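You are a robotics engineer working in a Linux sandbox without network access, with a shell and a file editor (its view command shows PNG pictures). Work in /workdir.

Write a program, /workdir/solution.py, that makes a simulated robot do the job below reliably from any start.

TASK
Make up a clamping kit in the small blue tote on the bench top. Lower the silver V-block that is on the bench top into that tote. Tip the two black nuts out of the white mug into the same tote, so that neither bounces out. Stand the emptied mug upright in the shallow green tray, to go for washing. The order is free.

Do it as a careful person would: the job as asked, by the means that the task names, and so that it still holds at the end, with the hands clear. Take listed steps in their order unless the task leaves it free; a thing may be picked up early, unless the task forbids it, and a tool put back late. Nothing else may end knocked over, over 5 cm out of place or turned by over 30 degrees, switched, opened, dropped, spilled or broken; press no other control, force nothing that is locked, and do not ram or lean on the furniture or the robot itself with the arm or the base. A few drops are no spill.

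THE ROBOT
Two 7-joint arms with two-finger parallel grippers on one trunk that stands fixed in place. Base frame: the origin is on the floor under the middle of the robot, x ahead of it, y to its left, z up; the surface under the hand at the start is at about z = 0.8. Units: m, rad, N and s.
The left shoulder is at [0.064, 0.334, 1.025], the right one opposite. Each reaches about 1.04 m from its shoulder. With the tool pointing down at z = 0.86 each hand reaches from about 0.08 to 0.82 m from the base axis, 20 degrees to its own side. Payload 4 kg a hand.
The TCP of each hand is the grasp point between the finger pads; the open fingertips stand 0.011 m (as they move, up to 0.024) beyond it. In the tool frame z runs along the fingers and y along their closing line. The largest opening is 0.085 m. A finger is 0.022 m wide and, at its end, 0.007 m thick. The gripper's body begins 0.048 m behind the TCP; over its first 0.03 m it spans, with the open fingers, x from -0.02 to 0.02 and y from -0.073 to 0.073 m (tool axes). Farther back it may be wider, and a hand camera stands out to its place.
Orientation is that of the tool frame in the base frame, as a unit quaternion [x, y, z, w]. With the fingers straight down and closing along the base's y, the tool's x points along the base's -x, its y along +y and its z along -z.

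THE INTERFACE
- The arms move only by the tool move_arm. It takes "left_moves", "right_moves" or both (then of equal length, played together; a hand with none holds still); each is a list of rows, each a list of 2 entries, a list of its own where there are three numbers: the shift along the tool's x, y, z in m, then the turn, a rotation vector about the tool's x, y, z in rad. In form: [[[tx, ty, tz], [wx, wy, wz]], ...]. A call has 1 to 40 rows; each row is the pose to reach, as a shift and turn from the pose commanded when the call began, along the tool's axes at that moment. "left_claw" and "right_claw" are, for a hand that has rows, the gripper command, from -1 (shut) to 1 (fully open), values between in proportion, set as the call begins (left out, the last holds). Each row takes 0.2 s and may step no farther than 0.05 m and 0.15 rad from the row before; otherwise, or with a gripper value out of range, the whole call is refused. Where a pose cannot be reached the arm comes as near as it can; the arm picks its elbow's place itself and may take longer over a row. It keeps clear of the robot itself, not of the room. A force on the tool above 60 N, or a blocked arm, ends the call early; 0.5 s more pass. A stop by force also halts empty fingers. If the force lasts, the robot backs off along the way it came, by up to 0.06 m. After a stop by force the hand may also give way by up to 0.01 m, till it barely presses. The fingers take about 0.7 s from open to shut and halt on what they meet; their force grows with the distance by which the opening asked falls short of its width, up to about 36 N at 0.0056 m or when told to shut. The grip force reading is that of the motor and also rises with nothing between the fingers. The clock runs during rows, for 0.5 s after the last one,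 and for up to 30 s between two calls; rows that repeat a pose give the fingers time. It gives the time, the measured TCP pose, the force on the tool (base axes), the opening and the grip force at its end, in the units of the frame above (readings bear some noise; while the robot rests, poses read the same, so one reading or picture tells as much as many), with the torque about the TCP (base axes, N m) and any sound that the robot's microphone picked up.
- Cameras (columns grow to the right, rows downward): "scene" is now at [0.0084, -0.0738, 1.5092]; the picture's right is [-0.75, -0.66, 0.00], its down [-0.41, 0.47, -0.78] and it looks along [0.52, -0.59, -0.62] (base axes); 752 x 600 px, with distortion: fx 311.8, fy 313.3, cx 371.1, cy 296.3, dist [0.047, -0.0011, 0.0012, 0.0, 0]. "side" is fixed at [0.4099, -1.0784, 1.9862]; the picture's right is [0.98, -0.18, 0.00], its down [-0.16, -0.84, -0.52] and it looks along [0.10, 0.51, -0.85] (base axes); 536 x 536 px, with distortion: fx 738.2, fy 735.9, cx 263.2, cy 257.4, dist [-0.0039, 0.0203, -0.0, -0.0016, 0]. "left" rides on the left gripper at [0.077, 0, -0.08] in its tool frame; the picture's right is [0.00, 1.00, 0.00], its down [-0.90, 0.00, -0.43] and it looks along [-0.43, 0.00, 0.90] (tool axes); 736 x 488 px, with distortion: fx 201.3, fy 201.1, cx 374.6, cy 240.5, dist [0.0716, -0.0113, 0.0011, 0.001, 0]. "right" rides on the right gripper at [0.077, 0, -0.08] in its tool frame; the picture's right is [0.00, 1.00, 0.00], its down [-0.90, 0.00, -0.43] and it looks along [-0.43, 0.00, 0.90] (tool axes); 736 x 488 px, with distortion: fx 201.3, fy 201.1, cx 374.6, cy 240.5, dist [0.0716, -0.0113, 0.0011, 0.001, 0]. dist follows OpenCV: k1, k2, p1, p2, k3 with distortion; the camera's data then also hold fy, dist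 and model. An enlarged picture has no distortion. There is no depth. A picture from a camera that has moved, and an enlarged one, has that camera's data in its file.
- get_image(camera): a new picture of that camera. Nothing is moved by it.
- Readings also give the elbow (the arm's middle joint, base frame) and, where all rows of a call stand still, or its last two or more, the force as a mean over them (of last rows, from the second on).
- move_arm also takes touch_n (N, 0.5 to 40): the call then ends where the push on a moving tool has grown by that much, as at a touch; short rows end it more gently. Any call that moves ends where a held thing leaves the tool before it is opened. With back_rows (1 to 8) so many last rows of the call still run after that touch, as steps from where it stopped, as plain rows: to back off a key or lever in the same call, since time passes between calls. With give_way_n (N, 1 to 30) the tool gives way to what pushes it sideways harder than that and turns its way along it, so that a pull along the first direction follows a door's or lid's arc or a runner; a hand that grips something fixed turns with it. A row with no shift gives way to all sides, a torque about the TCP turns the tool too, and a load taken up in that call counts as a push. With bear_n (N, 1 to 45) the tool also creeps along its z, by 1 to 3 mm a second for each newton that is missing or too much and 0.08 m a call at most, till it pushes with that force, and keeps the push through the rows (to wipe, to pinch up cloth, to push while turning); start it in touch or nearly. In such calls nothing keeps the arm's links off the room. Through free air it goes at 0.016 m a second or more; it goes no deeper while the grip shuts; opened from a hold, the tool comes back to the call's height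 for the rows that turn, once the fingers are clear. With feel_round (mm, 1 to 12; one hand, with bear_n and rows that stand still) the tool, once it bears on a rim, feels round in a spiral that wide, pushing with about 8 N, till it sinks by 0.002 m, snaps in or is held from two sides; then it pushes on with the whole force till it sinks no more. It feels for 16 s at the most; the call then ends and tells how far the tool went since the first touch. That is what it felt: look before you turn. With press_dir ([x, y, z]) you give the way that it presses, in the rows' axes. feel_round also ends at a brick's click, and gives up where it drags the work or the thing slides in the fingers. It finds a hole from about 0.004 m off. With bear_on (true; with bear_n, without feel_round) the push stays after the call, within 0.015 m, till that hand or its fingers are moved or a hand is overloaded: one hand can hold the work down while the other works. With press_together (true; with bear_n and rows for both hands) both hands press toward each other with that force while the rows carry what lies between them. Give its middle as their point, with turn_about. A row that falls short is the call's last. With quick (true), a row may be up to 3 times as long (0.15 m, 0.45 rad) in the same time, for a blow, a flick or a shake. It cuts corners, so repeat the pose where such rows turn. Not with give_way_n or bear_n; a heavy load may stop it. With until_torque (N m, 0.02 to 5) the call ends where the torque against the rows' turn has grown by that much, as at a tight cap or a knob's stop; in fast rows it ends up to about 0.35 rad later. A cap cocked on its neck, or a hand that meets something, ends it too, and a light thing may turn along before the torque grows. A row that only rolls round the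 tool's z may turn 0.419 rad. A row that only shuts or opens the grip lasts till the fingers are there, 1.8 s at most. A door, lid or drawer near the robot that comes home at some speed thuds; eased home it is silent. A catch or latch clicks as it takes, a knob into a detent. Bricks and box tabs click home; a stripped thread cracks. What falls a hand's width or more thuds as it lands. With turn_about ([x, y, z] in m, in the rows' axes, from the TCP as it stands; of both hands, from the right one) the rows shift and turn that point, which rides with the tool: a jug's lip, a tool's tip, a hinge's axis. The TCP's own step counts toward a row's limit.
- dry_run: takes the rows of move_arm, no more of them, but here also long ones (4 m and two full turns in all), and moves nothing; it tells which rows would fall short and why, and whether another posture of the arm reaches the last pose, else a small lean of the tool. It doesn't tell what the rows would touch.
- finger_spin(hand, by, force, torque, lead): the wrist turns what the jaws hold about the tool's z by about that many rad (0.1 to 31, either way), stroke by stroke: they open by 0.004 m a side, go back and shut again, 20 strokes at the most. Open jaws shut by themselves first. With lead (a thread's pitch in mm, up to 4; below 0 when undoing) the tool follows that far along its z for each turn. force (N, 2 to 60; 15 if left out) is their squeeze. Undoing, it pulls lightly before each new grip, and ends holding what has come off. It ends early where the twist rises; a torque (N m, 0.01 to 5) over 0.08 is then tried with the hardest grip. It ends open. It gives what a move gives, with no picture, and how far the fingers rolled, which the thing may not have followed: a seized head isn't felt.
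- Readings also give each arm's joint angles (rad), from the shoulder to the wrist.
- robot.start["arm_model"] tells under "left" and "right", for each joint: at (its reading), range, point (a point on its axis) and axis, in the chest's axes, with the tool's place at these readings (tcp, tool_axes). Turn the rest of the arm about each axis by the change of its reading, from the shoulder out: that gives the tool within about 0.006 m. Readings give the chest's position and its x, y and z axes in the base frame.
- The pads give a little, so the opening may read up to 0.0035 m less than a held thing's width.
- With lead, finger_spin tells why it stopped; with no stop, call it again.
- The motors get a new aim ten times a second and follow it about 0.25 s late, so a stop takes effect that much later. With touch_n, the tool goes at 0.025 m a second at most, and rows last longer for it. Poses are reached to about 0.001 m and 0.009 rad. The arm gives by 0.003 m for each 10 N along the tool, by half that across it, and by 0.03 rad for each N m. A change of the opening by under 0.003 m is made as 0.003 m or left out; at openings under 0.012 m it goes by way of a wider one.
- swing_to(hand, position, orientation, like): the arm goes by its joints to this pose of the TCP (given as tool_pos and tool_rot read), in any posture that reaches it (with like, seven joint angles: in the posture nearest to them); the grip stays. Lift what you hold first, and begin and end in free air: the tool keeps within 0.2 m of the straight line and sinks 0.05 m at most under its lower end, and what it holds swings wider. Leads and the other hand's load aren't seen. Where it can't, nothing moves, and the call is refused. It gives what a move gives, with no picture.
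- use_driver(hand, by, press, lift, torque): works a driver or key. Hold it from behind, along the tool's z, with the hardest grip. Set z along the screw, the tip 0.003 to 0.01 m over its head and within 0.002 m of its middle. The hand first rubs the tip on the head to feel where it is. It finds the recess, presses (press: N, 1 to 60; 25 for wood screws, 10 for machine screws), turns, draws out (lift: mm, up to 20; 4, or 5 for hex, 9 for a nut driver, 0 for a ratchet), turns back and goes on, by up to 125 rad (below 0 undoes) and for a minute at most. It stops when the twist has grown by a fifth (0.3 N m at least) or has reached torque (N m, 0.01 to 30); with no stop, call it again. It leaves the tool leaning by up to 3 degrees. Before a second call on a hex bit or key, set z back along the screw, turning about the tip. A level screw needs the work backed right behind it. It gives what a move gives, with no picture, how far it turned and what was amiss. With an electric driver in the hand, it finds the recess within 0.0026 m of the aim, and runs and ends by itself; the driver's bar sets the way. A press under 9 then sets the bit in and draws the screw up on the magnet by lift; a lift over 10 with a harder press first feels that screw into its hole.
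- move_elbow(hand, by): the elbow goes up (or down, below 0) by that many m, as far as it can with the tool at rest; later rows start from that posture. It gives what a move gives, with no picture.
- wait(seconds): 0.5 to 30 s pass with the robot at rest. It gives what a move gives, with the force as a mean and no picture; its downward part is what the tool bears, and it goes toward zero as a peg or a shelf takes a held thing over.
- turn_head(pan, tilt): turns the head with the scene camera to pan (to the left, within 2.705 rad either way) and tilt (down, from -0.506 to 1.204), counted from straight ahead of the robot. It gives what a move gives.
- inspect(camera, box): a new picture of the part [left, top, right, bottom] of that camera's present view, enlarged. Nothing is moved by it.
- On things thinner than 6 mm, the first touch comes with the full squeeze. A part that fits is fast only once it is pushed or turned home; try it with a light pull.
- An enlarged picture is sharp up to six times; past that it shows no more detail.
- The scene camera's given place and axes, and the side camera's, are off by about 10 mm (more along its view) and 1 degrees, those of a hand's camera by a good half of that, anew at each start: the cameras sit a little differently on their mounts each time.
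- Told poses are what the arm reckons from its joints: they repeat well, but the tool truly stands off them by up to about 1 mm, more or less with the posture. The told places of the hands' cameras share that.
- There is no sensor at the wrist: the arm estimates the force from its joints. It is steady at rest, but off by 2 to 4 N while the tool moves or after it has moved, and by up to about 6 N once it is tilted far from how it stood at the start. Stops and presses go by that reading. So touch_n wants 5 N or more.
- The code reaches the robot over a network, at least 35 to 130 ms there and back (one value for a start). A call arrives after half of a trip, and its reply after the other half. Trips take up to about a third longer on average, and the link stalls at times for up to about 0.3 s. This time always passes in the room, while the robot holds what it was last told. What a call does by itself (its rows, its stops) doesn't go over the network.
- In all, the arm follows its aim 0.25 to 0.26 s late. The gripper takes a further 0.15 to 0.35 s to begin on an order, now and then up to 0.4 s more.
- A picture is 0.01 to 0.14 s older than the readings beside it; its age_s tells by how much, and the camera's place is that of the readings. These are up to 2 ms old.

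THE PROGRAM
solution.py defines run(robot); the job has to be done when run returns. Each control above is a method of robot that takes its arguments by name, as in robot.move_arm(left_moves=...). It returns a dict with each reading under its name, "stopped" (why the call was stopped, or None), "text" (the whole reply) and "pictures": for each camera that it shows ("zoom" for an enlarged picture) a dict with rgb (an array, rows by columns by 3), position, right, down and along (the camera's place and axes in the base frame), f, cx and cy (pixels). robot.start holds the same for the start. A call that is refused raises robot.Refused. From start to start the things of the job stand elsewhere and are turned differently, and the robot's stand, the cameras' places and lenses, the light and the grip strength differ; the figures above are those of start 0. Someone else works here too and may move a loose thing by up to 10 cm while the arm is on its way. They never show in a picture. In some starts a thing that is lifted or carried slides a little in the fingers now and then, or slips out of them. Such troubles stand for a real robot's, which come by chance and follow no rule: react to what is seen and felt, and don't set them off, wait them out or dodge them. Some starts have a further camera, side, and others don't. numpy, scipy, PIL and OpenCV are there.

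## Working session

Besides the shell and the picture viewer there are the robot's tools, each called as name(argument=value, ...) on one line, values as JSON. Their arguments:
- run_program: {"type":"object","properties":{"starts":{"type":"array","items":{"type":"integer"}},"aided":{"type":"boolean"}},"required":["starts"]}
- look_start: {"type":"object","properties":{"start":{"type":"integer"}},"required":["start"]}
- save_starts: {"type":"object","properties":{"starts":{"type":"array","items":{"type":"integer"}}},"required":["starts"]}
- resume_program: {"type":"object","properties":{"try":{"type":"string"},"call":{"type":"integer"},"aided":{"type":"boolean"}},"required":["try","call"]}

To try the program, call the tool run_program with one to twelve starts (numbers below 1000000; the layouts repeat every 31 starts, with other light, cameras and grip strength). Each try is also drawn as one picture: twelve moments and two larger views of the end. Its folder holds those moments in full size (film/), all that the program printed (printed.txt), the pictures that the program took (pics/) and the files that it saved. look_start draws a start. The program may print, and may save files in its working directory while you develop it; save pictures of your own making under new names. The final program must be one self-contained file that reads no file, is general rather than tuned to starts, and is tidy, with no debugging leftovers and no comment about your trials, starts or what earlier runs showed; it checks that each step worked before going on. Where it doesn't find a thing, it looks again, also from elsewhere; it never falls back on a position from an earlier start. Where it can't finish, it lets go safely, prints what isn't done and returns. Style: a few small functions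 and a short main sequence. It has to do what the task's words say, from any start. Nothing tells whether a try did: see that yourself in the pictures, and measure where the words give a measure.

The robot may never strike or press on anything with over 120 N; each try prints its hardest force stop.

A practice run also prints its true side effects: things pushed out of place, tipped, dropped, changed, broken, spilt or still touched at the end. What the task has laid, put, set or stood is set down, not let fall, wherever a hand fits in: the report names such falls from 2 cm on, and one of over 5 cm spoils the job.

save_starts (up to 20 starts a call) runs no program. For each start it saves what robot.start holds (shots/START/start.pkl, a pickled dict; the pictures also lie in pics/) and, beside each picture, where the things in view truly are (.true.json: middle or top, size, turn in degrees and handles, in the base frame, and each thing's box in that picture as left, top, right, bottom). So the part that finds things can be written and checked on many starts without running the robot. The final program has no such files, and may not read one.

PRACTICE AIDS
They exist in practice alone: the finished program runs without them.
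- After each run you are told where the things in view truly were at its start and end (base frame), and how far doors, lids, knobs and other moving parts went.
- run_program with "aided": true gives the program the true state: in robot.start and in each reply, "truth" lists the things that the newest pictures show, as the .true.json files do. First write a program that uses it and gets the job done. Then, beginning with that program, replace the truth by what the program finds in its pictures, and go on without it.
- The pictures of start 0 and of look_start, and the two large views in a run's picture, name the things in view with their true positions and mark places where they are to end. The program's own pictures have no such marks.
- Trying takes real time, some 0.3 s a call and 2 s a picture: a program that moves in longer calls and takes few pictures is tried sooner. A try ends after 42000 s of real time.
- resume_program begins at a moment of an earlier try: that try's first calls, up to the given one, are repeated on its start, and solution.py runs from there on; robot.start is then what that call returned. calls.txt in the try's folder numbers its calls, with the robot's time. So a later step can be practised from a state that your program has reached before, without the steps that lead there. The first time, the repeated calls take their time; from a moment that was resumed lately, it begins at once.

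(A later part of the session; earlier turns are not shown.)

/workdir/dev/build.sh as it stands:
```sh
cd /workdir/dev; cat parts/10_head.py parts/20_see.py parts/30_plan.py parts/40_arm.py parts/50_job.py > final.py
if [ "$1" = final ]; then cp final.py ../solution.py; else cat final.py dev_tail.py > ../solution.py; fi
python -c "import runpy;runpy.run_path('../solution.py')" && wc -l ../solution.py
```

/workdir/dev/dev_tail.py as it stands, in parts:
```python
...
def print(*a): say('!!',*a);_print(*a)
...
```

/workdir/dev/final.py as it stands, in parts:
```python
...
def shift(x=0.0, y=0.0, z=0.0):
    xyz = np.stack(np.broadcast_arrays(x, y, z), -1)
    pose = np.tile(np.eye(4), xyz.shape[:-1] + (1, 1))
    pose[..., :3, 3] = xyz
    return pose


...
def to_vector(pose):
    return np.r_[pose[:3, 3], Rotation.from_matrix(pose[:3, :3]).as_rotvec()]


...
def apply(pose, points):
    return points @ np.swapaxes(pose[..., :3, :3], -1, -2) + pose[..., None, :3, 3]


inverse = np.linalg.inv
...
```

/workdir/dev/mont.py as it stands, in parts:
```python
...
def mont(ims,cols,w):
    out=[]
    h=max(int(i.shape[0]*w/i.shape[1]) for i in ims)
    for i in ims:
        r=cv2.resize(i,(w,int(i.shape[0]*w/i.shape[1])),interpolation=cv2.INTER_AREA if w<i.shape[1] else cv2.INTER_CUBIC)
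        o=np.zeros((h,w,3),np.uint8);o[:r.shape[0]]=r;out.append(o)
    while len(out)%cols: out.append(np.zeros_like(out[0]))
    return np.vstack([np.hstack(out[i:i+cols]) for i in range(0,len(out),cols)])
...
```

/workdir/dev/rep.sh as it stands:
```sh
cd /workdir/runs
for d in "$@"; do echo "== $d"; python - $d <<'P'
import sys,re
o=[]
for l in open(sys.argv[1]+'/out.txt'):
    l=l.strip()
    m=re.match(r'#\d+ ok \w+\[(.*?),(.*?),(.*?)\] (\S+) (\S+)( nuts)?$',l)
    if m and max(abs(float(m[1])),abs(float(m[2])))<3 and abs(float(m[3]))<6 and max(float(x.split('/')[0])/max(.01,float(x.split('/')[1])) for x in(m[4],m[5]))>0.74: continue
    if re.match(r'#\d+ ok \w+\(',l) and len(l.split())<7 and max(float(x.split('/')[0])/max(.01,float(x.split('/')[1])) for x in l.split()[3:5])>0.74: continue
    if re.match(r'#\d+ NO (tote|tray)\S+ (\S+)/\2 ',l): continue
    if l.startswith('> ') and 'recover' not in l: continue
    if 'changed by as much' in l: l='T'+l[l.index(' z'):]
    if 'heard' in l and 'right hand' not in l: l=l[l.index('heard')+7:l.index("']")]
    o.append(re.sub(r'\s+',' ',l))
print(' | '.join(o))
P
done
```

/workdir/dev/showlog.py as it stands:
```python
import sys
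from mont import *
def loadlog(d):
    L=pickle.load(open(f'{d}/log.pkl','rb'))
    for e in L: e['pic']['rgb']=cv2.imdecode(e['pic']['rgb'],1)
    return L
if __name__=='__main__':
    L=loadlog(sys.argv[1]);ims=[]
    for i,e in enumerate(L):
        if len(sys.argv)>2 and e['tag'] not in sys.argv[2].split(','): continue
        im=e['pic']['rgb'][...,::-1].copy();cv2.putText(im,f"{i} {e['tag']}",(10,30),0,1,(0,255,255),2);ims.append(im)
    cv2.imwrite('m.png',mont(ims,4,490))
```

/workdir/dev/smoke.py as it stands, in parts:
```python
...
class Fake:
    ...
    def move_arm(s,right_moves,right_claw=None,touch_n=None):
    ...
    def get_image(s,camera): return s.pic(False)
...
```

run_program(starts=[62,63,64,65,66,67], aided=true)

```text
start 62: the program ran to its end; ended at 184 s after 120 calls; force stops 0; side effects: none; picture: runs/018_start62/film.png
truly, at the start (base frame, m): vee block middle [0.623, -0.506, 0.82], turned 45.0 degrees; small parts tote middle [0.424, -0.622, 0.85], turned 54.0 degrees; mug middle [0.51, -0.394, 0.847], turned -90.0 degrees; tee nut middle [0.51, -0.392, 0.816], turned -90.0 degrees; flange nut middle [0.51, -0.36, 0.815], turned -90.0 degrees; finished parts tote top [0.799, -0.34, 0.805], turned 177.0 degrees; die block middle [0.49, -0.046, 0.81], turned -88.0 degrees; die block middle [0.41, -0.047, 0.81], turned -89.0 degrees; die block middle [0.49, -0.135, 0.81], turned -89.0 degrees; die block middle [0.41, -0.135, 0.81], turned -90.0 degrees; die block middle [0.49, 0.042, 0.81], turned -88.0 degrees; die block middle [0.41, 0.043, 0.81], turned -93.0 degrees; die block middle [0.49, -0.227, 0.81], turned -86.0 degrees; die block middle [0.411, -0.228, 0.81], turned -91.0 degrees
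truly, at the end (base frame, m): vee block middle [0.434, -0.619, 0.825], turned 51.0 degrees; small parts tote middle [0.424, -0.622, 0.85], turned 54.0 degrees; mug middle [0.864, -0.37, 0.852], turned -24.0 degrees; tee nut middle [0.412, -0.669, 0.814], turned -34.0 degrees; flange nut middle [0.347, -0.667, 0.813], turned 13.0 degrees; finished parts tote top [0.799, -0.34, 0.805], turned 177.0 degrees; die block middle [0.411, -0.228, 0.81], turned -91.0 degrees; die block middle [0.49, -0.227, 0.81], turned -86.0 degrees; die block middle [0.41, -0.135, 0.81], turned -90.0 degrees; die block middle [0.49, -0.135, 0.81], turned -89.0 degrees
truly, parts that move: grinding room bench first drawer slides from 0 (shut) to 372 (open) mm: 0 at the start, 0 to 0 on the way, 0 at the end; grinding room bench second drawer slides from 0 (shut) to 372 (open) mm: 0 at the start, 0 to 0 on the way, 0 at the end

start 63: the program ran to its end; ended at 189 s after 124 calls; force stops 0; side effects: none; picture: runs/018_start63/film.png
truly, at the start (base frame, m): vee block middle [0.823, -0.5, 0.82], turned -100.0 degrees; small parts tote middle [0.574, -0.66, 0.85], turned 22.0 degrees; mug middle [0.554, -0.438, 0.847], turned -90.0 degrees; tee nut middle [0.554, -0.436, 0.816], turned -90.0 degrees; flange nut middle [0.554, -0.404, 0.815], turned -90.0 degrees; finished parts tote top [0.76, -0.199, 0.805], turned -139.0 degrees; die block middle [0.454, -0.001, 0.81], turned -93.0 degrees; die block middle [0.455, -0.091, 0.81], turned -89.0 degrees; die block middle [0.534, -0.002, 0.81], turned -88.0 degrees; die block middle [0.534, -0.09, 0.81], turned -88.0 degrees; die block middle [0.455, -0.179, 0.81], turned -90.0 degrees; die block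 middle [0.535, -0.179, 0.81], turned -89.0 degrees; die block middle [0.456, -0.272, 0.81], turned -91.0 degrees; die block middle [0.534, -0.271, 0.81], turned -86.0 degrees
truly, at the end (base frame, m): vee block middle [0.595, -0.662, 0.825], turned -127.0 degrees; small parts tote middle [0.573, -0.66, 0.85], turned 22.0 degrees; mug middle [0.84, -0.179, 0.852], turned 2.0 degrees; tee nut middle [0.514, -0.623, 0.819], turned -82.0 degrees; flange nut middle [0.492, -0.676, 0.817], turned -125.0 degrees; finished parts tote top [0.76, -0.199, 0.805], turned -139.0 degrees; die block middle [0.456, -0.272, 0.81], turned -91.0 degrees; die block middle [0.534, -0.271, 0.81], turned -86.0 degrees; die block middle [0.455, -0.179, 0.81], turned -90.0 degrees; die block middle [0.535, -0.179, 0.81], turned -89.0 degrees
truly, parts that move: grinding room bench first drawer slides from 0 (shut) to 372 (open) mm: 0 at the start, 0 to 0 on the way, 0 at the end; grinding room bench second drawer slides from 0 (shut) to 372 (open) mm: 0 at the start, 0 to 0 on the way, 0 at the end

start 64: the program ran to its end; ended at 247 s after 179 calls; force stops 0; side effects: none; picture: runs/018_start64/film.png
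truly, at the start (base frame, m): vee block middle [0.841, -0.632, 0.82], turned -166.0 degrees; small parts tote middle [0.475, -0.476, 0.85], turned 82.0 degrees; mug middle [0.621, -0.438, 0.847], turned -90.0 degrees; flange nut middle [0.621, -0.404, 0.815], turned -90.0 degrees; finished parts tote top [0.789, -0.271, 0.805], turned -84.0 degrees; die block middle [0.521, -0.001, 0.81], turned -93.0 degrees; die block middle [0.521, -0.091, 0.81], turned -89.0 degrees; die block middle [0.601, -0.002, 0.81], turned -88.0 degrees; die block middle [0.601, -0.09, 0.81], turned -88.0 degrees; die block middle [0.521, -0.179, 0.81], turned -90.0 degrees; die block middle [0.601, -0.179, 0.81], turned -89.0 degrees; die block middle [0.522, -0.272, 0.81], turned -91.0 degrees; die block middle [0.601, -0.271, 0.81], turned -86.0 degrees
truly, at the end (base frame, m): vee block middle [0.478, -0.503, 0.827], turned -45.0 degrees; small parts tote middle [0.478, -0.476, 0.85], turned 81.0 degrees; mug middle [0.82, -0.295, 0.852], turned -52.0 degrees; tee nut middle [0.523, -0.486, 0.816], turned -63.0 degrees; flange nut middle [0.449, -0.415, 0.817], turned 103.0 degrees; finished parts tote top [0.789, -0.271, 0.805], turned -84.0 degrees; die block middle [0.522, -0.272, 0.81], turned -91.0 degrees; die block middle [0.601, -0.271, 0.81], turned -86.0 degrees; die block middle [0.521, -0.179, 0.81], turned -90.0 degrees
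truly, parts that move: grinding room bench first drawer slides from 0 (shut) to 372 (open) mm: 0 at the start, 0 to 0 on the way, 0 at the end
stow_block: the block slipped out of the fingers
stow_block: the block slipped out of the fingers
stow_block: the block slipped out of the fingers

start 65: the program ran to its end; ended at 173 s after 119 calls; force stops 0; side effects: none; picture: runs/018_start65/film.png
truly, at the start (base frame, m): vee block middle [0.864, -0.626, 0.82], turned 151.0 degrees; small parts tote middle [0.535, -0.74, 0.85], turned -85.0 degrees; mug middle [0.48, -0.438, 0.847], turned -90.0 degrees; tee nut middle [0.48, -0.436, 0.816], turned -90.0 degrees; flange nut middle [0.48, -0.404, 0.815], turned -90.0 degrees; finished parts tote top [0.644, -0.074, 0.805], turned 92.0 degrees; die block middle [0.459, -0.002, 0.81], turned -88.0 degrees; die block middle [0.379, -0.001, 0.81], turned -93.0 degrees; die block middle [0.46, -0.09, 0.81], turned -88.0 degrees; die block middle [0.38, -0.091, 0.81], turned -89.0 degrees; finished parts tote middle [0.644, -0.074, 0.84], turned 92.0 degrees; die block middle [0.46, -0.179, 0.81], turned -89.0 degrees; die block middle [0.38, -0.179, 0.81], turned -90.0 degrees
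truly, at the end (base frame, m): vee block middle [0.55, -0.748, 0.825], turned -173.0 degrees; small parts tote middle [0.535, -0.74, 0.85], turned -85.0 degrees; mug middle [0.667, -0.011, 0.852], turned 73.0 degrees; tee nut middle [0.52, -0.71, 0.819], turned -4.0 degrees; flange nut middle [0.575, -0.682, 0.813], turned -158.0 degrees; finished parts tote top [0.644, -0.074, 0.805], turned 92.0 degrees; die block middle [0.381, -0.272, 0.81], turned -91.0 degrees; die block middle [0.46, -0.271, 0.81], turned -86.0 degrees; die block middle [0.38, -0.179, 0.81], turned -90.0 degrees; die block middle [0.46, -0.179, 0.81], turned -89.0 degrees
truly, parts that move: grinding room bench first drawer slides from 0 (shut) to 372 (open) mm: 0 at the start, 0 to 0 on the way, 0 at the end; grinding room bench second drawer slides from 0 (shut) to 372 (open) mm: 0 at the start, 0 to 0 on the way, 0 at the end

start 66: the program ran to its end; ended at 185 s after 138 calls; force stops 0; side effects: none; picture: runs/018_start66/film.png
truly, at the start (base frame, m): vee block middle [0.738, -0.599, 0.82], turned 69.0 degrees; small parts tote middle [0.615, -0.821, 0.85], turned 95.0 degrees; mug middle [0.544, -0.438, 0.847], turned -90.0 degrees; tee nut middle [0.544, -0.436, 0.816], turned -90.0 degrees; flange nut middle [0.544, -0.404, 0.815], turned -90.0 degrees; finished parts tote top [0.765, -0.099, 0.805], turned 74.0 degrees; die block middle [0.444, -0.001, 0.81], turned -93.0 degrees; die block middle [0.445, -0.091, 0.81], turned -89.0 degrees; die block middle [0.524, -0.002, 0.81], turned -88.0 degrees; die block middle [0.524, -0.09, 0.81], turned -88.0 degrees; die block middle [0.445, -0.179, 0.81], turned -90.0 degrees; die block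 middle [0.525, -0.179, 0.81], turned -89.0 degrees; die block middle [0.446, -0.272, 0.81], turned -91.0 degrees; die block middle [0.525, -0.271, 0.81], turned -86.0 degrees
truly, at the end (base frame, m): vee block middle [0.625, -0.811, 0.825], turned 64.0 degrees; small parts tote middle [0.615, -0.822, 0.85], turned 95.0 degrees; mug middle [0.815, -0.04, 0.852], turned 44.0 degrees; tee nut middle [0.615, -0.884, 0.814], turned -13.0 degrees; flange nut middle [0.672, -0.894, 0.817], turned -97.0 degrees; finished parts tote top [0.765, -0.099, 0.805], turned 74.0 degrees; die block middle [0.446, -0.272, 0.81], turned -91.0 degrees; die block middle [0.525, -0.271, 0.81], turned -86.0 degrees; die block middle [0.445, -0.179, 0.81], turned -90.0 degrees; die block middle [0.525, -0.179, 0.81], turned -89.0 degrees
truly, parts that move: grinding room bench first drawer slides from 0 (shut) to 372 (open) mm: 0 at the start, 0 to 0 on the way, 0 at the end; grinding room bench second drawer slides from 0 (shut) to 372 (open) mm: 0 at the start, 0 to 0 on the way, 0 at the end
stow_block: the block seemed to have been moved

start 67: the program ran to its end; ended at 183 s after 123 calls; force stops 0; side effects: none; picture: runs/018_start67/film.png
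truly, at the start (base frame, m): vee block middle [0.687, -0.405, 0.82], turned 62.0 degrees; small parts tote middle [0.559, -0.796, 0.85], turned -57.0 degrees; mug middle [0.46, -0.397, 0.847], turned -90.0 degrees; tee nut middle [0.46, -0.395, 0.816], turned -90.0 degrees; flange nut middle [0.46, -0.363, 0.815], turned -90.0 degrees; finished parts tote top [0.7, -0.168, 0.805], turned 120.0 degrees; die block middle [0.36, -0.05, 0.81], turned -88.0 degrees; die block middle [0.361, -0.231, 0.81], turned -91.0 degrees; die block middle [0.36, 0.04, 0.81], turned -93.0 degrees; die block middle [0.44, -0.049, 0.81], turned -88.0 degrees; die block middle [0.44, 0.039, 0.81], turned -88.0 degrees; die block middle [0.44, -0.231, 0.81], turned -86.0 degrees; die block middle [0.36, -0.139, 0.81], turned -90.0 degrees; die block middle [0.44, -0.138, 0.81], turned -89.0 degrees
truly, at the end (base frame, m): vee block middle [0.551, -0.782, 0.825], turned 0.0 degrees; small parts tote middle [0.56, -0.796, 0.85], turned -57.0 degrees; mug middle [0.766, -0.204, 0.852], turned -20.0 degrees; tee nut middle [0.612, -0.8, 0.817], turned -127.0 degrees; flange nut middle [0.606, -0.867, 0.817], turned -147.0 degrees; finished parts tote top [0.7, -0.168, 0.805], turned 120.0 degrees; die block middle [0.361, -0.231, 0.81], turned -91.0 degrees; die block middle [0.44, -0.231, 0.81], turned -86.0 degrees; die block middle [0.36, -0.139, 0.81], turned -90.0 degrees; die block middle [0.44, -0.138, 0.81], turned -89.0 degrees
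truly, parts that move: grinding room bench first drawer slides from 0 (shut) to 372 (open) mm: 0 at the start, 0 to 0 on the way, 0 at the end; grinding room bench second drawer slides from 0 (shut) to 372 (open) mm: 0 at the start, 0 to 0 on the way, 0 at the end
```

```bash
cd /workdir/runs; sh ../dev/rep.sh 018_*
```

```text
== 018_start62
survey tote[-0.7,-0.4,0.3] tray[-0.7,-1.9,0.2] mug[-0.8,-2.1,2.0] wall(0.920,-0.900,0) block[-1.0,0.0,-3.0] mount [-4.2 3.1 4.6 13.5 -5.3 -0. ] | #10 ok block[0.8,-3.3,-1.5] 0.62/1.00 0.62/1.00 0.91/1.00 0.91/1.00 | #11 ok block[0.7,-4.1,-1.7] 0.56/1.00 0.56/1.00 0.84/1.00 0.84/1.00 | end az148 lean0 roll-0 gap 21 | width 0.0499 force 44.2 | T z 0.843 | end az153 lean0 roll-0 touch foot 0.8104 gap 17 | end az-74 lean69 roll-0 gap 83 | width 0.078 force 43.0 | #21 held tilt 1 depth 46 nuts 0 [-1. -2. -1.] | thud, thud | end az80 lean68 roll23 foot 0.9883 gap 14 | #24 held tilt 0 depth 43 empty 1 [-5. -3. -1.] | #26 held tilt 42 depth 41 empty 41 [-1. -6. -2.] | T z 0.858 | end az-23 lean67 roll-0 touch foot 0.8036 gap 12 | #31 count 2 | END t 184.2 cpu 22 pics 32
== 018_start63
survey tote[-0.5,0.1,-0.2] tray[-0.3,-0.3,0.0] mug[-0.3,-1.1,2.0] wall(0.910,-0.740,0) block[-1.0,0.0,4.0] mount [ 4.4 0. -5. -2.3 12.4 -0.3] | end az3 lean19 roll0 gap 51 | width 0.0501 force 34.0 | T z 0.841 | end az-6 lean10 roll0 touch foot 0.8084 gap 13 | end az-71 lean69 roll0 gap 25 | width 0.0781 force 33.0 | #21 held tilt 0 depth 45 nuts 0 [-0. -2. -1.] | thud | thud | end az19 lean65 roll-17 foot 0.9878 gap 13 | #24 held tilt 0 depth 44 empty 0 [ 0. -2. -1.] | #26 held tilt 44 depth 45 empty 44 [ 1. -1. -1.] | T z 0.854 | end az1 lean70 roll0 touch foot 0.8040 gap 9 | #31 count 1 | #32 count 2 | END t 188.4 cpu 17 pics 33
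== 018_start64
survey tote[0.5,-1.2,-0.0] tray[0.2,-1.9,-0.2] mug[-0.4,-2.8,2.0] wall(0.920,-0.830,0) block[-1.0,-2.0,-2.0] mount [-4.4 -1.3 5.9 5.2 -0.8 -1.2] | end az36 lean41 roll-0 gap 55 | width 0.044 force 30.4 | . 8 (right hand): the held thing left the tool; the commanded [] w 0.0336 F [-1.6, 0.0, -0.3] z 0.909 | !! stow_block: the block slipped out of the fingers | > recover t 69 cpu 8 | ~~ block moved by [-18. 14.] tilt 0 | end az41 lean38 roll0 gap 64 | width 0.044 force 31.0 | . 9 (right hand): the held thing left the tool; the commanded [] w 0.0 F [-1.3, -2.1, -0.8] z 0.936 | !! stow_block: the block slipped out of the fingers | > recover t 94 cpu 10 | ~~ block moved by [-17. 8.] tilt 0 | end az41 lean33 roll0 gap 81 | width 0.044 force 30.8 | . 10 (right hand): the held thing left the tool; the commanded ['heard: thud'] w 0.0336 F [-1.1, -1.3, 0.8] z 0.959 | !! stow_block: the block slipped out of the fingers | > recover t 119 cpu 13 | ~~ block moved by [ 5. -18.] tilt 90 | #22 ok block[-0.8,-1.7,-2.6] 0.12/1.00 0.34/1.00 0.47/1.00 0.94/1.00 | #24 ok block[0.9,-2.1,0.5] 0.34/1.00 0.34/1.00 0.88/1.00 0.88/1.00 | #25 ok block[0.9,-1.9,0.6] 0.34/1.00 0.34/1.00 0.94/1.00 0.94/1.00 | #26 ok block[-0.5,-3.0,-0.5] 0.28/1.00 0.28/1.00 0.88/1.00 0.84/1.00 | end az-28 lean32 roll-0 gap 70 | width 0.0392 force 30.4 | T z 0.846 | end az-17 lean12 roll-1 touch foot 0.8150 gap 14 | #29 ok block[-0.3,-2.6,-0.3] 0.31/1.00 0.31/1.00 0.94/1.00 0.94/1.00 | #31 ok mug[0.1,-3.0,-2.0] 0.94/1.00 0.94/1.00 nuts | end az-86 lean62 roll-0 gap 1 | width 0.0776 force 30.2 | #36 held tilt 0 depth 31 nuts 0 [-1. -2. -0.] | thud, thud | end az-71 lean98 roll48 foot 1.0303 gap 14 | ~~ tote moved by [3. 2.] tilt 0 | #39 held tilt 1 depth 32 empty 1 [ 1. -2. -0.] | #41 held tilt 36 depth 32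 empty 36 [ 2. 1. -1.] | #42 NO tray[0.2,-2.2,-0.1] 0.06/0.08 0.15/0.46 | T z 0.875 | end az-56 lean61 roll-0 touch foot 0.8118 gap 20 | #46 count 3 | END t 246.8 cpu 26 pics 47
== 018_start65
survey tote[-0.2,-1.6,0.4] tray[0.1,-1.1,-0.3] mug[-0.6,-2.0,2.0] wall(0.910,-0.680,0) block[-2.0,0.0,-1.0] mount [ 3.1 -1.8 -1.9 -0.5 8.1 7.2] | end az-9 lean45 roll-0 gap 34 | width 0.0439 force 35.6 | T z 0.848 | end az48 lean15 roll0 touch foot 0.8175 gap 13 | end az-75 lean69 roll0 gap 41 | width 0.0772 force 35.6 | #21 held tilt 0 depth 45 nuts 0 [-1. -2. -0.] | thud | end az-56 lean74 roll32 foot 0.9971 gap 15 | #24 held tilt 4 depth 44 empty 4 [-2. -2. -0.] | #26 held tilt 39 depth 44 empty 40 [ 2. -1. -1.] | T z 0.864 | end az47 lean64 roll-0 touch foot 0.8126 gap 15 | #31 count 3 | END t 172.9 cpu 17 pics 32
== 018_start66
survey tote[0.1,0.1,-0.3] tray[-1.1,-0.5,0.5] mug[-0.8,-1.4,2.0] wall(0.880,-0.760,0) block[0.0,1.0,3.0] mount [-2.4 -0.7 2.2 -2.7 -9.5 -1.3] | ~~ block moved by [-38. -15.] tilt 0 | #10 ok block[30.4,11.4,1.5] 1.00/1.00 1.00/1.00 | ~~ block moved by [-38. -14.] tilt 0 | #11 ok block[7.1,4.2,-81.5] 0.09/1.00 0.34/0.75 0.16/0.81 0.53/0.56 | !! stow_block: the block seemed to have been moved | > recover t 55 cpu 6 | end az3 lean10 roll-0 gap 28 | width 0.0499 force 42.0 | T z 0.840 | end az15 lean9 roll-0 touch foot 0.8078 gap 13 | end az-72 lean69 roll0 gap 63 | width 0.0781 force 42.4 | #27 held tilt 0 depth 46 nuts 0 [-0. -0. 0.] | thud | end az-68 lean80 roll40 foot 1.0075 gap 14 | #30 held tilt 0 depth 46 empty 0 [-1. -1. 1.] | #32 held tilt 43 depth 46 empty 43 [2. 0. 0.] | T z 0.856 | end az26 lean69 roll0 touch foot 0.8068 gap 12 | #37 count 2 | END t 185.1 cpu 26 pics 38
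== 018_start67
survey tote[1.6,0.4,-0.5] tray[1.5,0.5,-0.1] mug[1.1,-0.5,2.0] wall(0.870,-0.750,0) block[1.0,1.0,-2.0] mount [-8.4 -2.1 0.7 2.6 20.2 7.8] | #9 ok block[1.2,1.8,0.0] 0.72/1.00 0.72/1.00 | #10 ok block[1.0,1.9,0.2] 0.66/1.00 0.66/1.00 | #11 NO block[1.0,1.9,0.2] 0.62/1.00 0.62/1.00 0.50/1.00 0.59/1.00 | end az127 lean0 roll-0 gap 34 | width 0.044 force 21.7 | T z 0.837 | end az88 lean0 roll-0 touch foot 0.8048 gap 16 | end az-94 lean69 roll0 gap 32 | width 0.078 force 21.9 | #21 held tilt 1 depth 43 nuts 0 [-1. -3. -2.] | end az-71 lean85 roll42 foot 1.0124 gap 15 | #24 held tilt 0 depth 44 empty 0 [-1. -3. -1.] | #26 held tilt 43 depth 44 empty 44 [ 3. 1. -3.] | T z 0.855 | end az-42 lean68 roll0 touch foot 0.8047 gap 11 | #31 count 1 | #32 count 2 | END t 183.2 cpu 23 pics 33
```

```bash
cd /workdir/dev; cat > g2.py <<'E'
from pics import *
import glob
np.set_printoptions(precision=0,suppress=True)
for d in sorted(sum([glob.glob('../runs/'+a) for a in sys.argv[1:]],[])):
    o=d[8:]
    for i,e in enumerate(loadlog(d)):
        if e['held']=='block':
            t=[t for t in e['truth'] if t['name']=='vee block']
            if t:
                p=e['pose']@e['grip'];c=apply(p,np.array([[0,0,.02]]))[0]
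                o+=f" | #{i} lean {np.degrees(np.arccos(-e['grip'][2,2])):.0f} w{e['width']*1e3:.0f} off {((t[0]['centre']-c)@e['pose'][:3,:3])*1e3} tilt {t[0]['tilt']}/{np.degrees(np.arccos(p[2,2].clip(-1,1))):.0f}"
    print(o)
E
python g2.py '016_*' '018_*'; sed -n 28,50p ../runs/018_start64/calls.txt | tr '\n' ';'; python pics.py 018_start64:9,10,11,12,22,27
```

```text
016_start20 | #15 lean 49 w51 off [4. 5. 3.] tilt 16/12 | #16 lean 49 w51 off [4. 5. 3.] tilt 26/25 | #17 lean 49 w51 off [4. 6. 3.] tilt 30/26 | #18 lean 49 w51 off [4. 6. 3.] tilt 30/26
016_start23 | #11 lean 0 w50 off [-0.  0.  5.] tilt 1/0 | #12 lean 0 w50 off [-0.  0.  5.] tilt 1/0
016_start37 | #11 lean 4 w50 off [-1. -1.  1.] tilt 0/0 | #12 lean 4 w50 off [-2. -0. -1.] tilt 0/0
018_start62 | #12 lean 0 w50 off [-3. -1.  5.] tilt 2/0 | #13 lean 0 w50 off [-3. -1.  4.] tilt 2/0
018_start63 | #12 lean 19 w50 off [-0. -0.  0.] tilt 9/9 | #13 lean 19 w50 off [-0. -0. -0.] tilt 9/9
018_start64 | #27 lean 32 w40 off [-1.  1. -1.] tilt 89/20 | #28 lean 32 w40 off [-2.  1. -1.] tilt 89/20
018_start65 | #12 lean 45 w44 off [-0. -0. -1.] tilt 31/31 | #13 lean 45 w44 off [-0. -1. -1.] tilt 31/31
018_start66 | #18 lean 10 w50 off [ 0.  1. -1.] tilt 1/1 | #19 lean 10 w50 off [ 0.  0. -0.] tilt 1/1
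018_start67 | #12 lean 0 w44 off [-3.  0.  0.] tilt 0/0 | #13 lean 0 w44 off [-2.  0. -1.] tilt 0/0
28 52.5 s move_arm;29 53.2 s dry_run;30 55.0 s move_arm;31 55.1 s dry_run;32 55.2 s get_image;33 57.4 s move_arm;34 59.2 s move_arm;35 59.4 s get_image;36 60.9 s move_arm;37 61.0 s get_image;38 62.6 s move_arm;39 64.0 s move_arm;40 65.6 s move_arm;41 68.8 s move_arm;42 70.8 s move_arm;43 72.1 s move_arm;44 72.2 s dry_run;45 74.2 s move_arm;46 74.3 s inspect;47 74.6 s get_image;48 76.3 s move_arm;49 77.0 s dry_run;50 79.2 s move_arm;
```

View /workdir/dev/m.png

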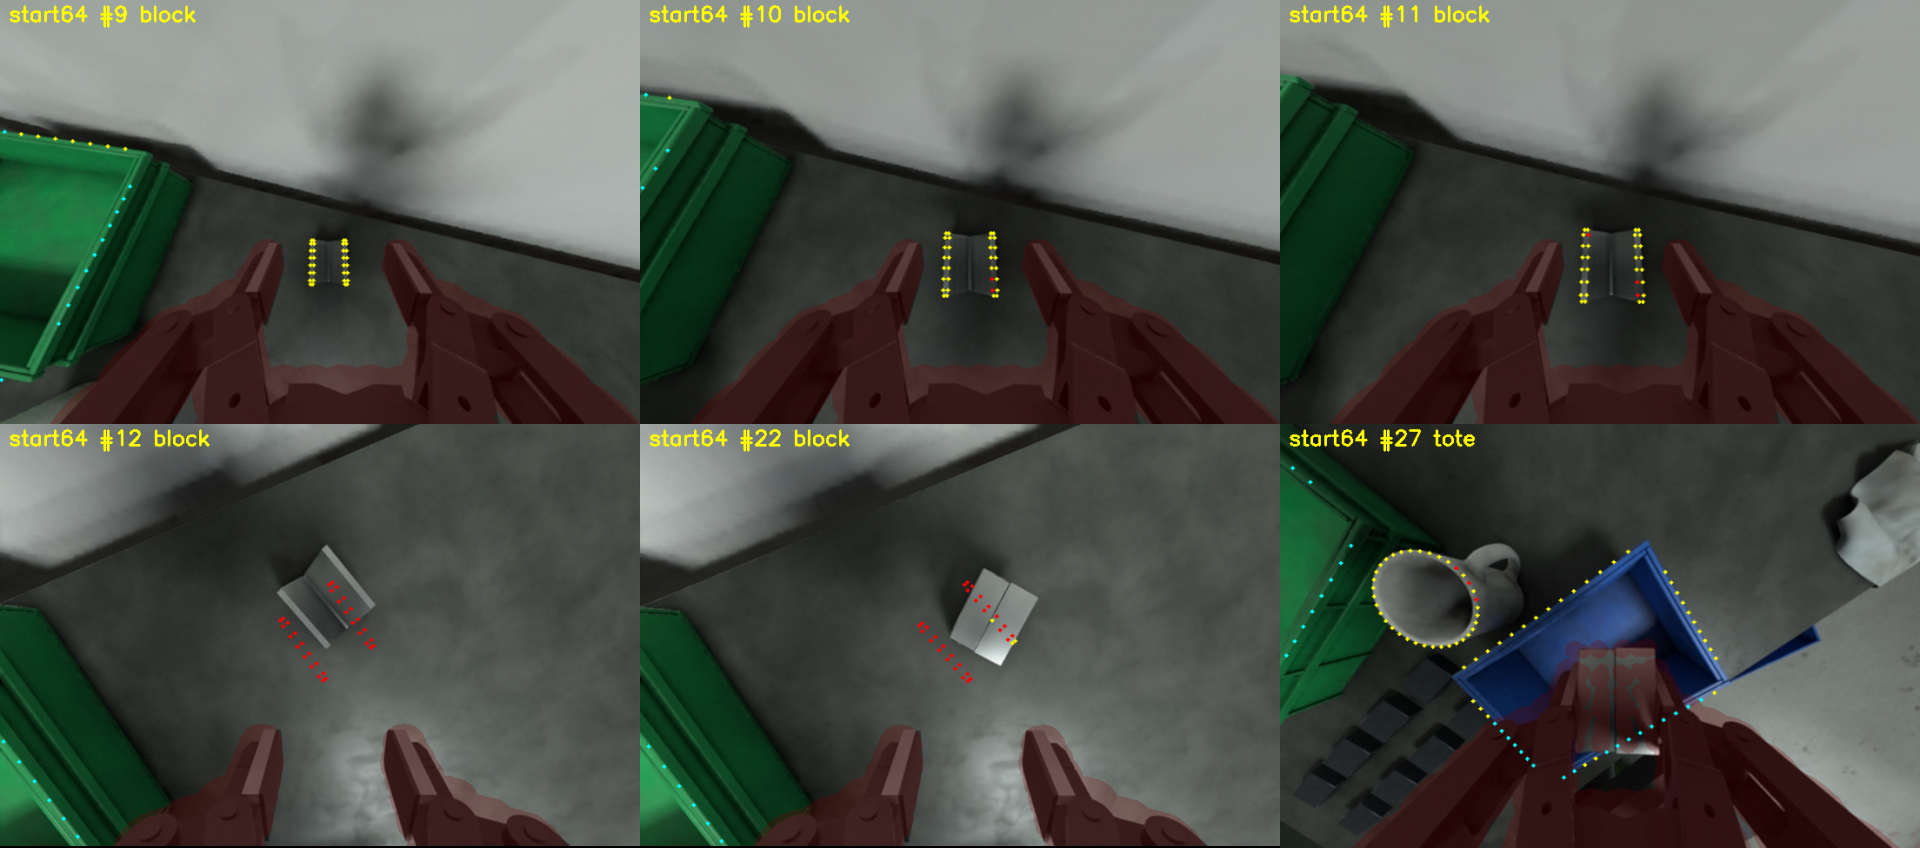

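```bash
cd /workdir/dev; cat final.py > ../solution.py; cat >> ../solution.py <<'E'

def run(robot):
    def pose(r):
        p=shift(*r["right_tool_pos"]);p[:3,:3]=Rotation.from_quat(r["right_tool_rot"]).as_matrix();return p
    r=robot.start;p0=pose(r)
    for h in (0,.005,.015,.03,.045,.06,.08,.1,.125):
        g=shift(-.5*h,.2*h,h)@p0
        r=robot.move_arm(right_moves=[to_vector(inverse(pose(r))@g).reshape(2,3).tolist()])
        tr=robot.get_image(camera='right')['truth'];tr=tr['things'] if isinstance(tr,dict) else tr
        t=[t for t in tr if t['name']=='vee block'][0]
        print(h,r['clock'],r['right_width'],r['right_finger_force'],r['right_ft_force'],(apply(inverse(pose(r)),np.array([t['centre']]))[0]*1e3).round(),t['tilt'],r['stopped'])
E
```

```text
(no output)
```

resume_program(try="018_start64", call=40, aided=true)

```text
start 64: the program ran to its end; ended at 77 s after 18 calls; force stops 0; side effects: vee block was let fall 3 cm into its place; picture: runs/019_start64/film.png
truly, at the start (base frame, m): vee block middle [0.841, -0.632, 0.82], turned -166.0 degrees; small parts tote middle [0.475, -0.476, 0.85], turned 82.0 degrees; mug middle [0.621, -0.438, 0.847], turned -90.0 degrees; flange nut middle [0.621, -0.404, 0.815], turned -90.0 degrees; finished parts tote top [0.789, -0.271, 0.805], turned -84.0 degrees; die block middle [0.521, -0.001, 0.81], turned -93.0 degrees; die block middle [0.521, -0.091, 0.81], turned -89.0 degrees; die block middle [0.601, -0.002, 0.81], turned -88.0 degrees; die block middle [0.601, -0.09, 0.81], turned -88.0 degrees; die block middle [0.521, -0.179, 0.81], turned -90.0 degrees; die block middle [0.601, -0.179, 0.81], turned -89.0 degrees; die block middle [0.522, -0.272, 0.81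], turned -91.0 degrees; die block middle [0.601, -0.271, 0.81], turned -86.0 degrees
truly, at the end (base frame, m): vee block middle [0.818, -0.629, 0.82], turned -162.0 degrees; small parts tote middle [0.475, -0.476, 0.85], turned 82.0 degrees; mug middle [0.621, -0.438, 0.847], turned -90.0 degrees; flange nut middle [0.621, -0.404, 0.815], turned -90.0 degrees; finished parts tote top [0.789, -0.271, 0.805], turned -84.0 degrees; finished parts tote middle [0.789, -0.271, 0.84], turned -84.0 degrees; die block middle [0.601, -0.271, 0.81], turned -86.0 degrees; die block middle [0.522, -0.272, 0.81], turned -91.0 degrees
truly, parts that move: grinding room bench first drawer slides from 0 (shut) to 372 (open) mm: 0 at the start, 0 to 0 on the way, 0 at the end
0 66.5 0.044 31.0 [-0.8, 0.2, -0.2] [-5. -0. 13.] 0 None
0.005 67.4 0.044 30.9 [-1.3, -1.5, -5.3] [-5. -1. 13.] 0 None
0.015 69.2 0.044 30.7 [-0.5, -1.0, -5.9] [-5. -1. 12.] 0 None
0.03 70.4 0.044 30.6 [-0.5, -0.3, -4.5] [-5. -0. 13.] 0 None
0.045 71.8 0.0336 0.0 [-0.6, -1.2, -0.1] [-37.   6.  47.] 0 stopped in row 1 (right hand): the held thing left the tool; the commanded pose is now the measured one
0.06 72.5 0.0 24.7 [-0.9, -2.0, -0.6] [-38.   7.  51.] 0 stopped in row 1 (right hand): the held thing left the tool; the commanded pose is now the measured one
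0.08 74.2 0.0 24.9 [-0.8, -1.7, -1.0] [-47.  17.  81.] 0 None
0.1 75.2 0.0 25.2 [-0.6, -1.6, -1.5] [-54.  23. 102.] 0 None
0.125 76.3 0.0 25.0 [-0.2, -0.6, -0.7] [-62.  30. 130.] 0 None
```

```bash
cd /workdir/dev; sh build.sh; for d in ../runs/018_*; do grep -A1 "changed by as much" $d/out.txt | sed 's/.*\[\] //;s/  end.*touch//' | grep -v '^--' | tr '\n' ' '; echo; done; python - <<'E'
from pics import *
ims=[]
for d,i in (('018_start63',31),('018_start63',32),('018_start67',31),('018_start67',32),('018_start65',31),('018_start64',46)):
    e=loadlog('../runs/'+d)[i];ims.append(e['pic']['rgb'][...,::-1].copy())
cv2.imwrite('m.png',mont(ims,3,520))
E
```

```text
1126 ../solution.py
w 0.0499 F [0.8, 0.4, -5.6] z 0.843  foot 0.8104 gap 17 w 0.0764 F [-0.9, -2.4, -1.8] z 0.858  foot 0.8036 gap 12 
w 0.0501 F [-1.4, -0.4, -3.0] z 0.841  foot 0.8084 gap 13 w 0.0781 F [-2.1, -0.9, -1.5] z 0.854  foot 0.8040 gap 9 
w 0.0397 F [-1.4, 0.6, -2.0] z 0.846  foot 0.8150 gap 14 w 0.0768 F [0.7, -1.2, -3.5] z 0.875  foot 0.8118 gap 20 
w 0.0439 F [-0.9, -0.4, -1.9] z 0.848  foot 0.8175 gap 13 w 0.0764 F [-2.3, 1.5, -0.8] z 0.864  foot 0.8126 gap 15 
w 0.0499 F [-1.5, 0.1, -2.3] z 0.840  foot 0.8078 gap 13 w 0.0769 F [-2.9, 6.6, -0.3] z 0.856  foot 0.8068 gap 12 
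w 0.044 F [0.4, 1.3, -0.2] z 0.837  foot 0.8048 gap 16 w 0.078 F [0.4, 0.5, 0.0] z 0.855  foot 0.8047 gap 11 
```

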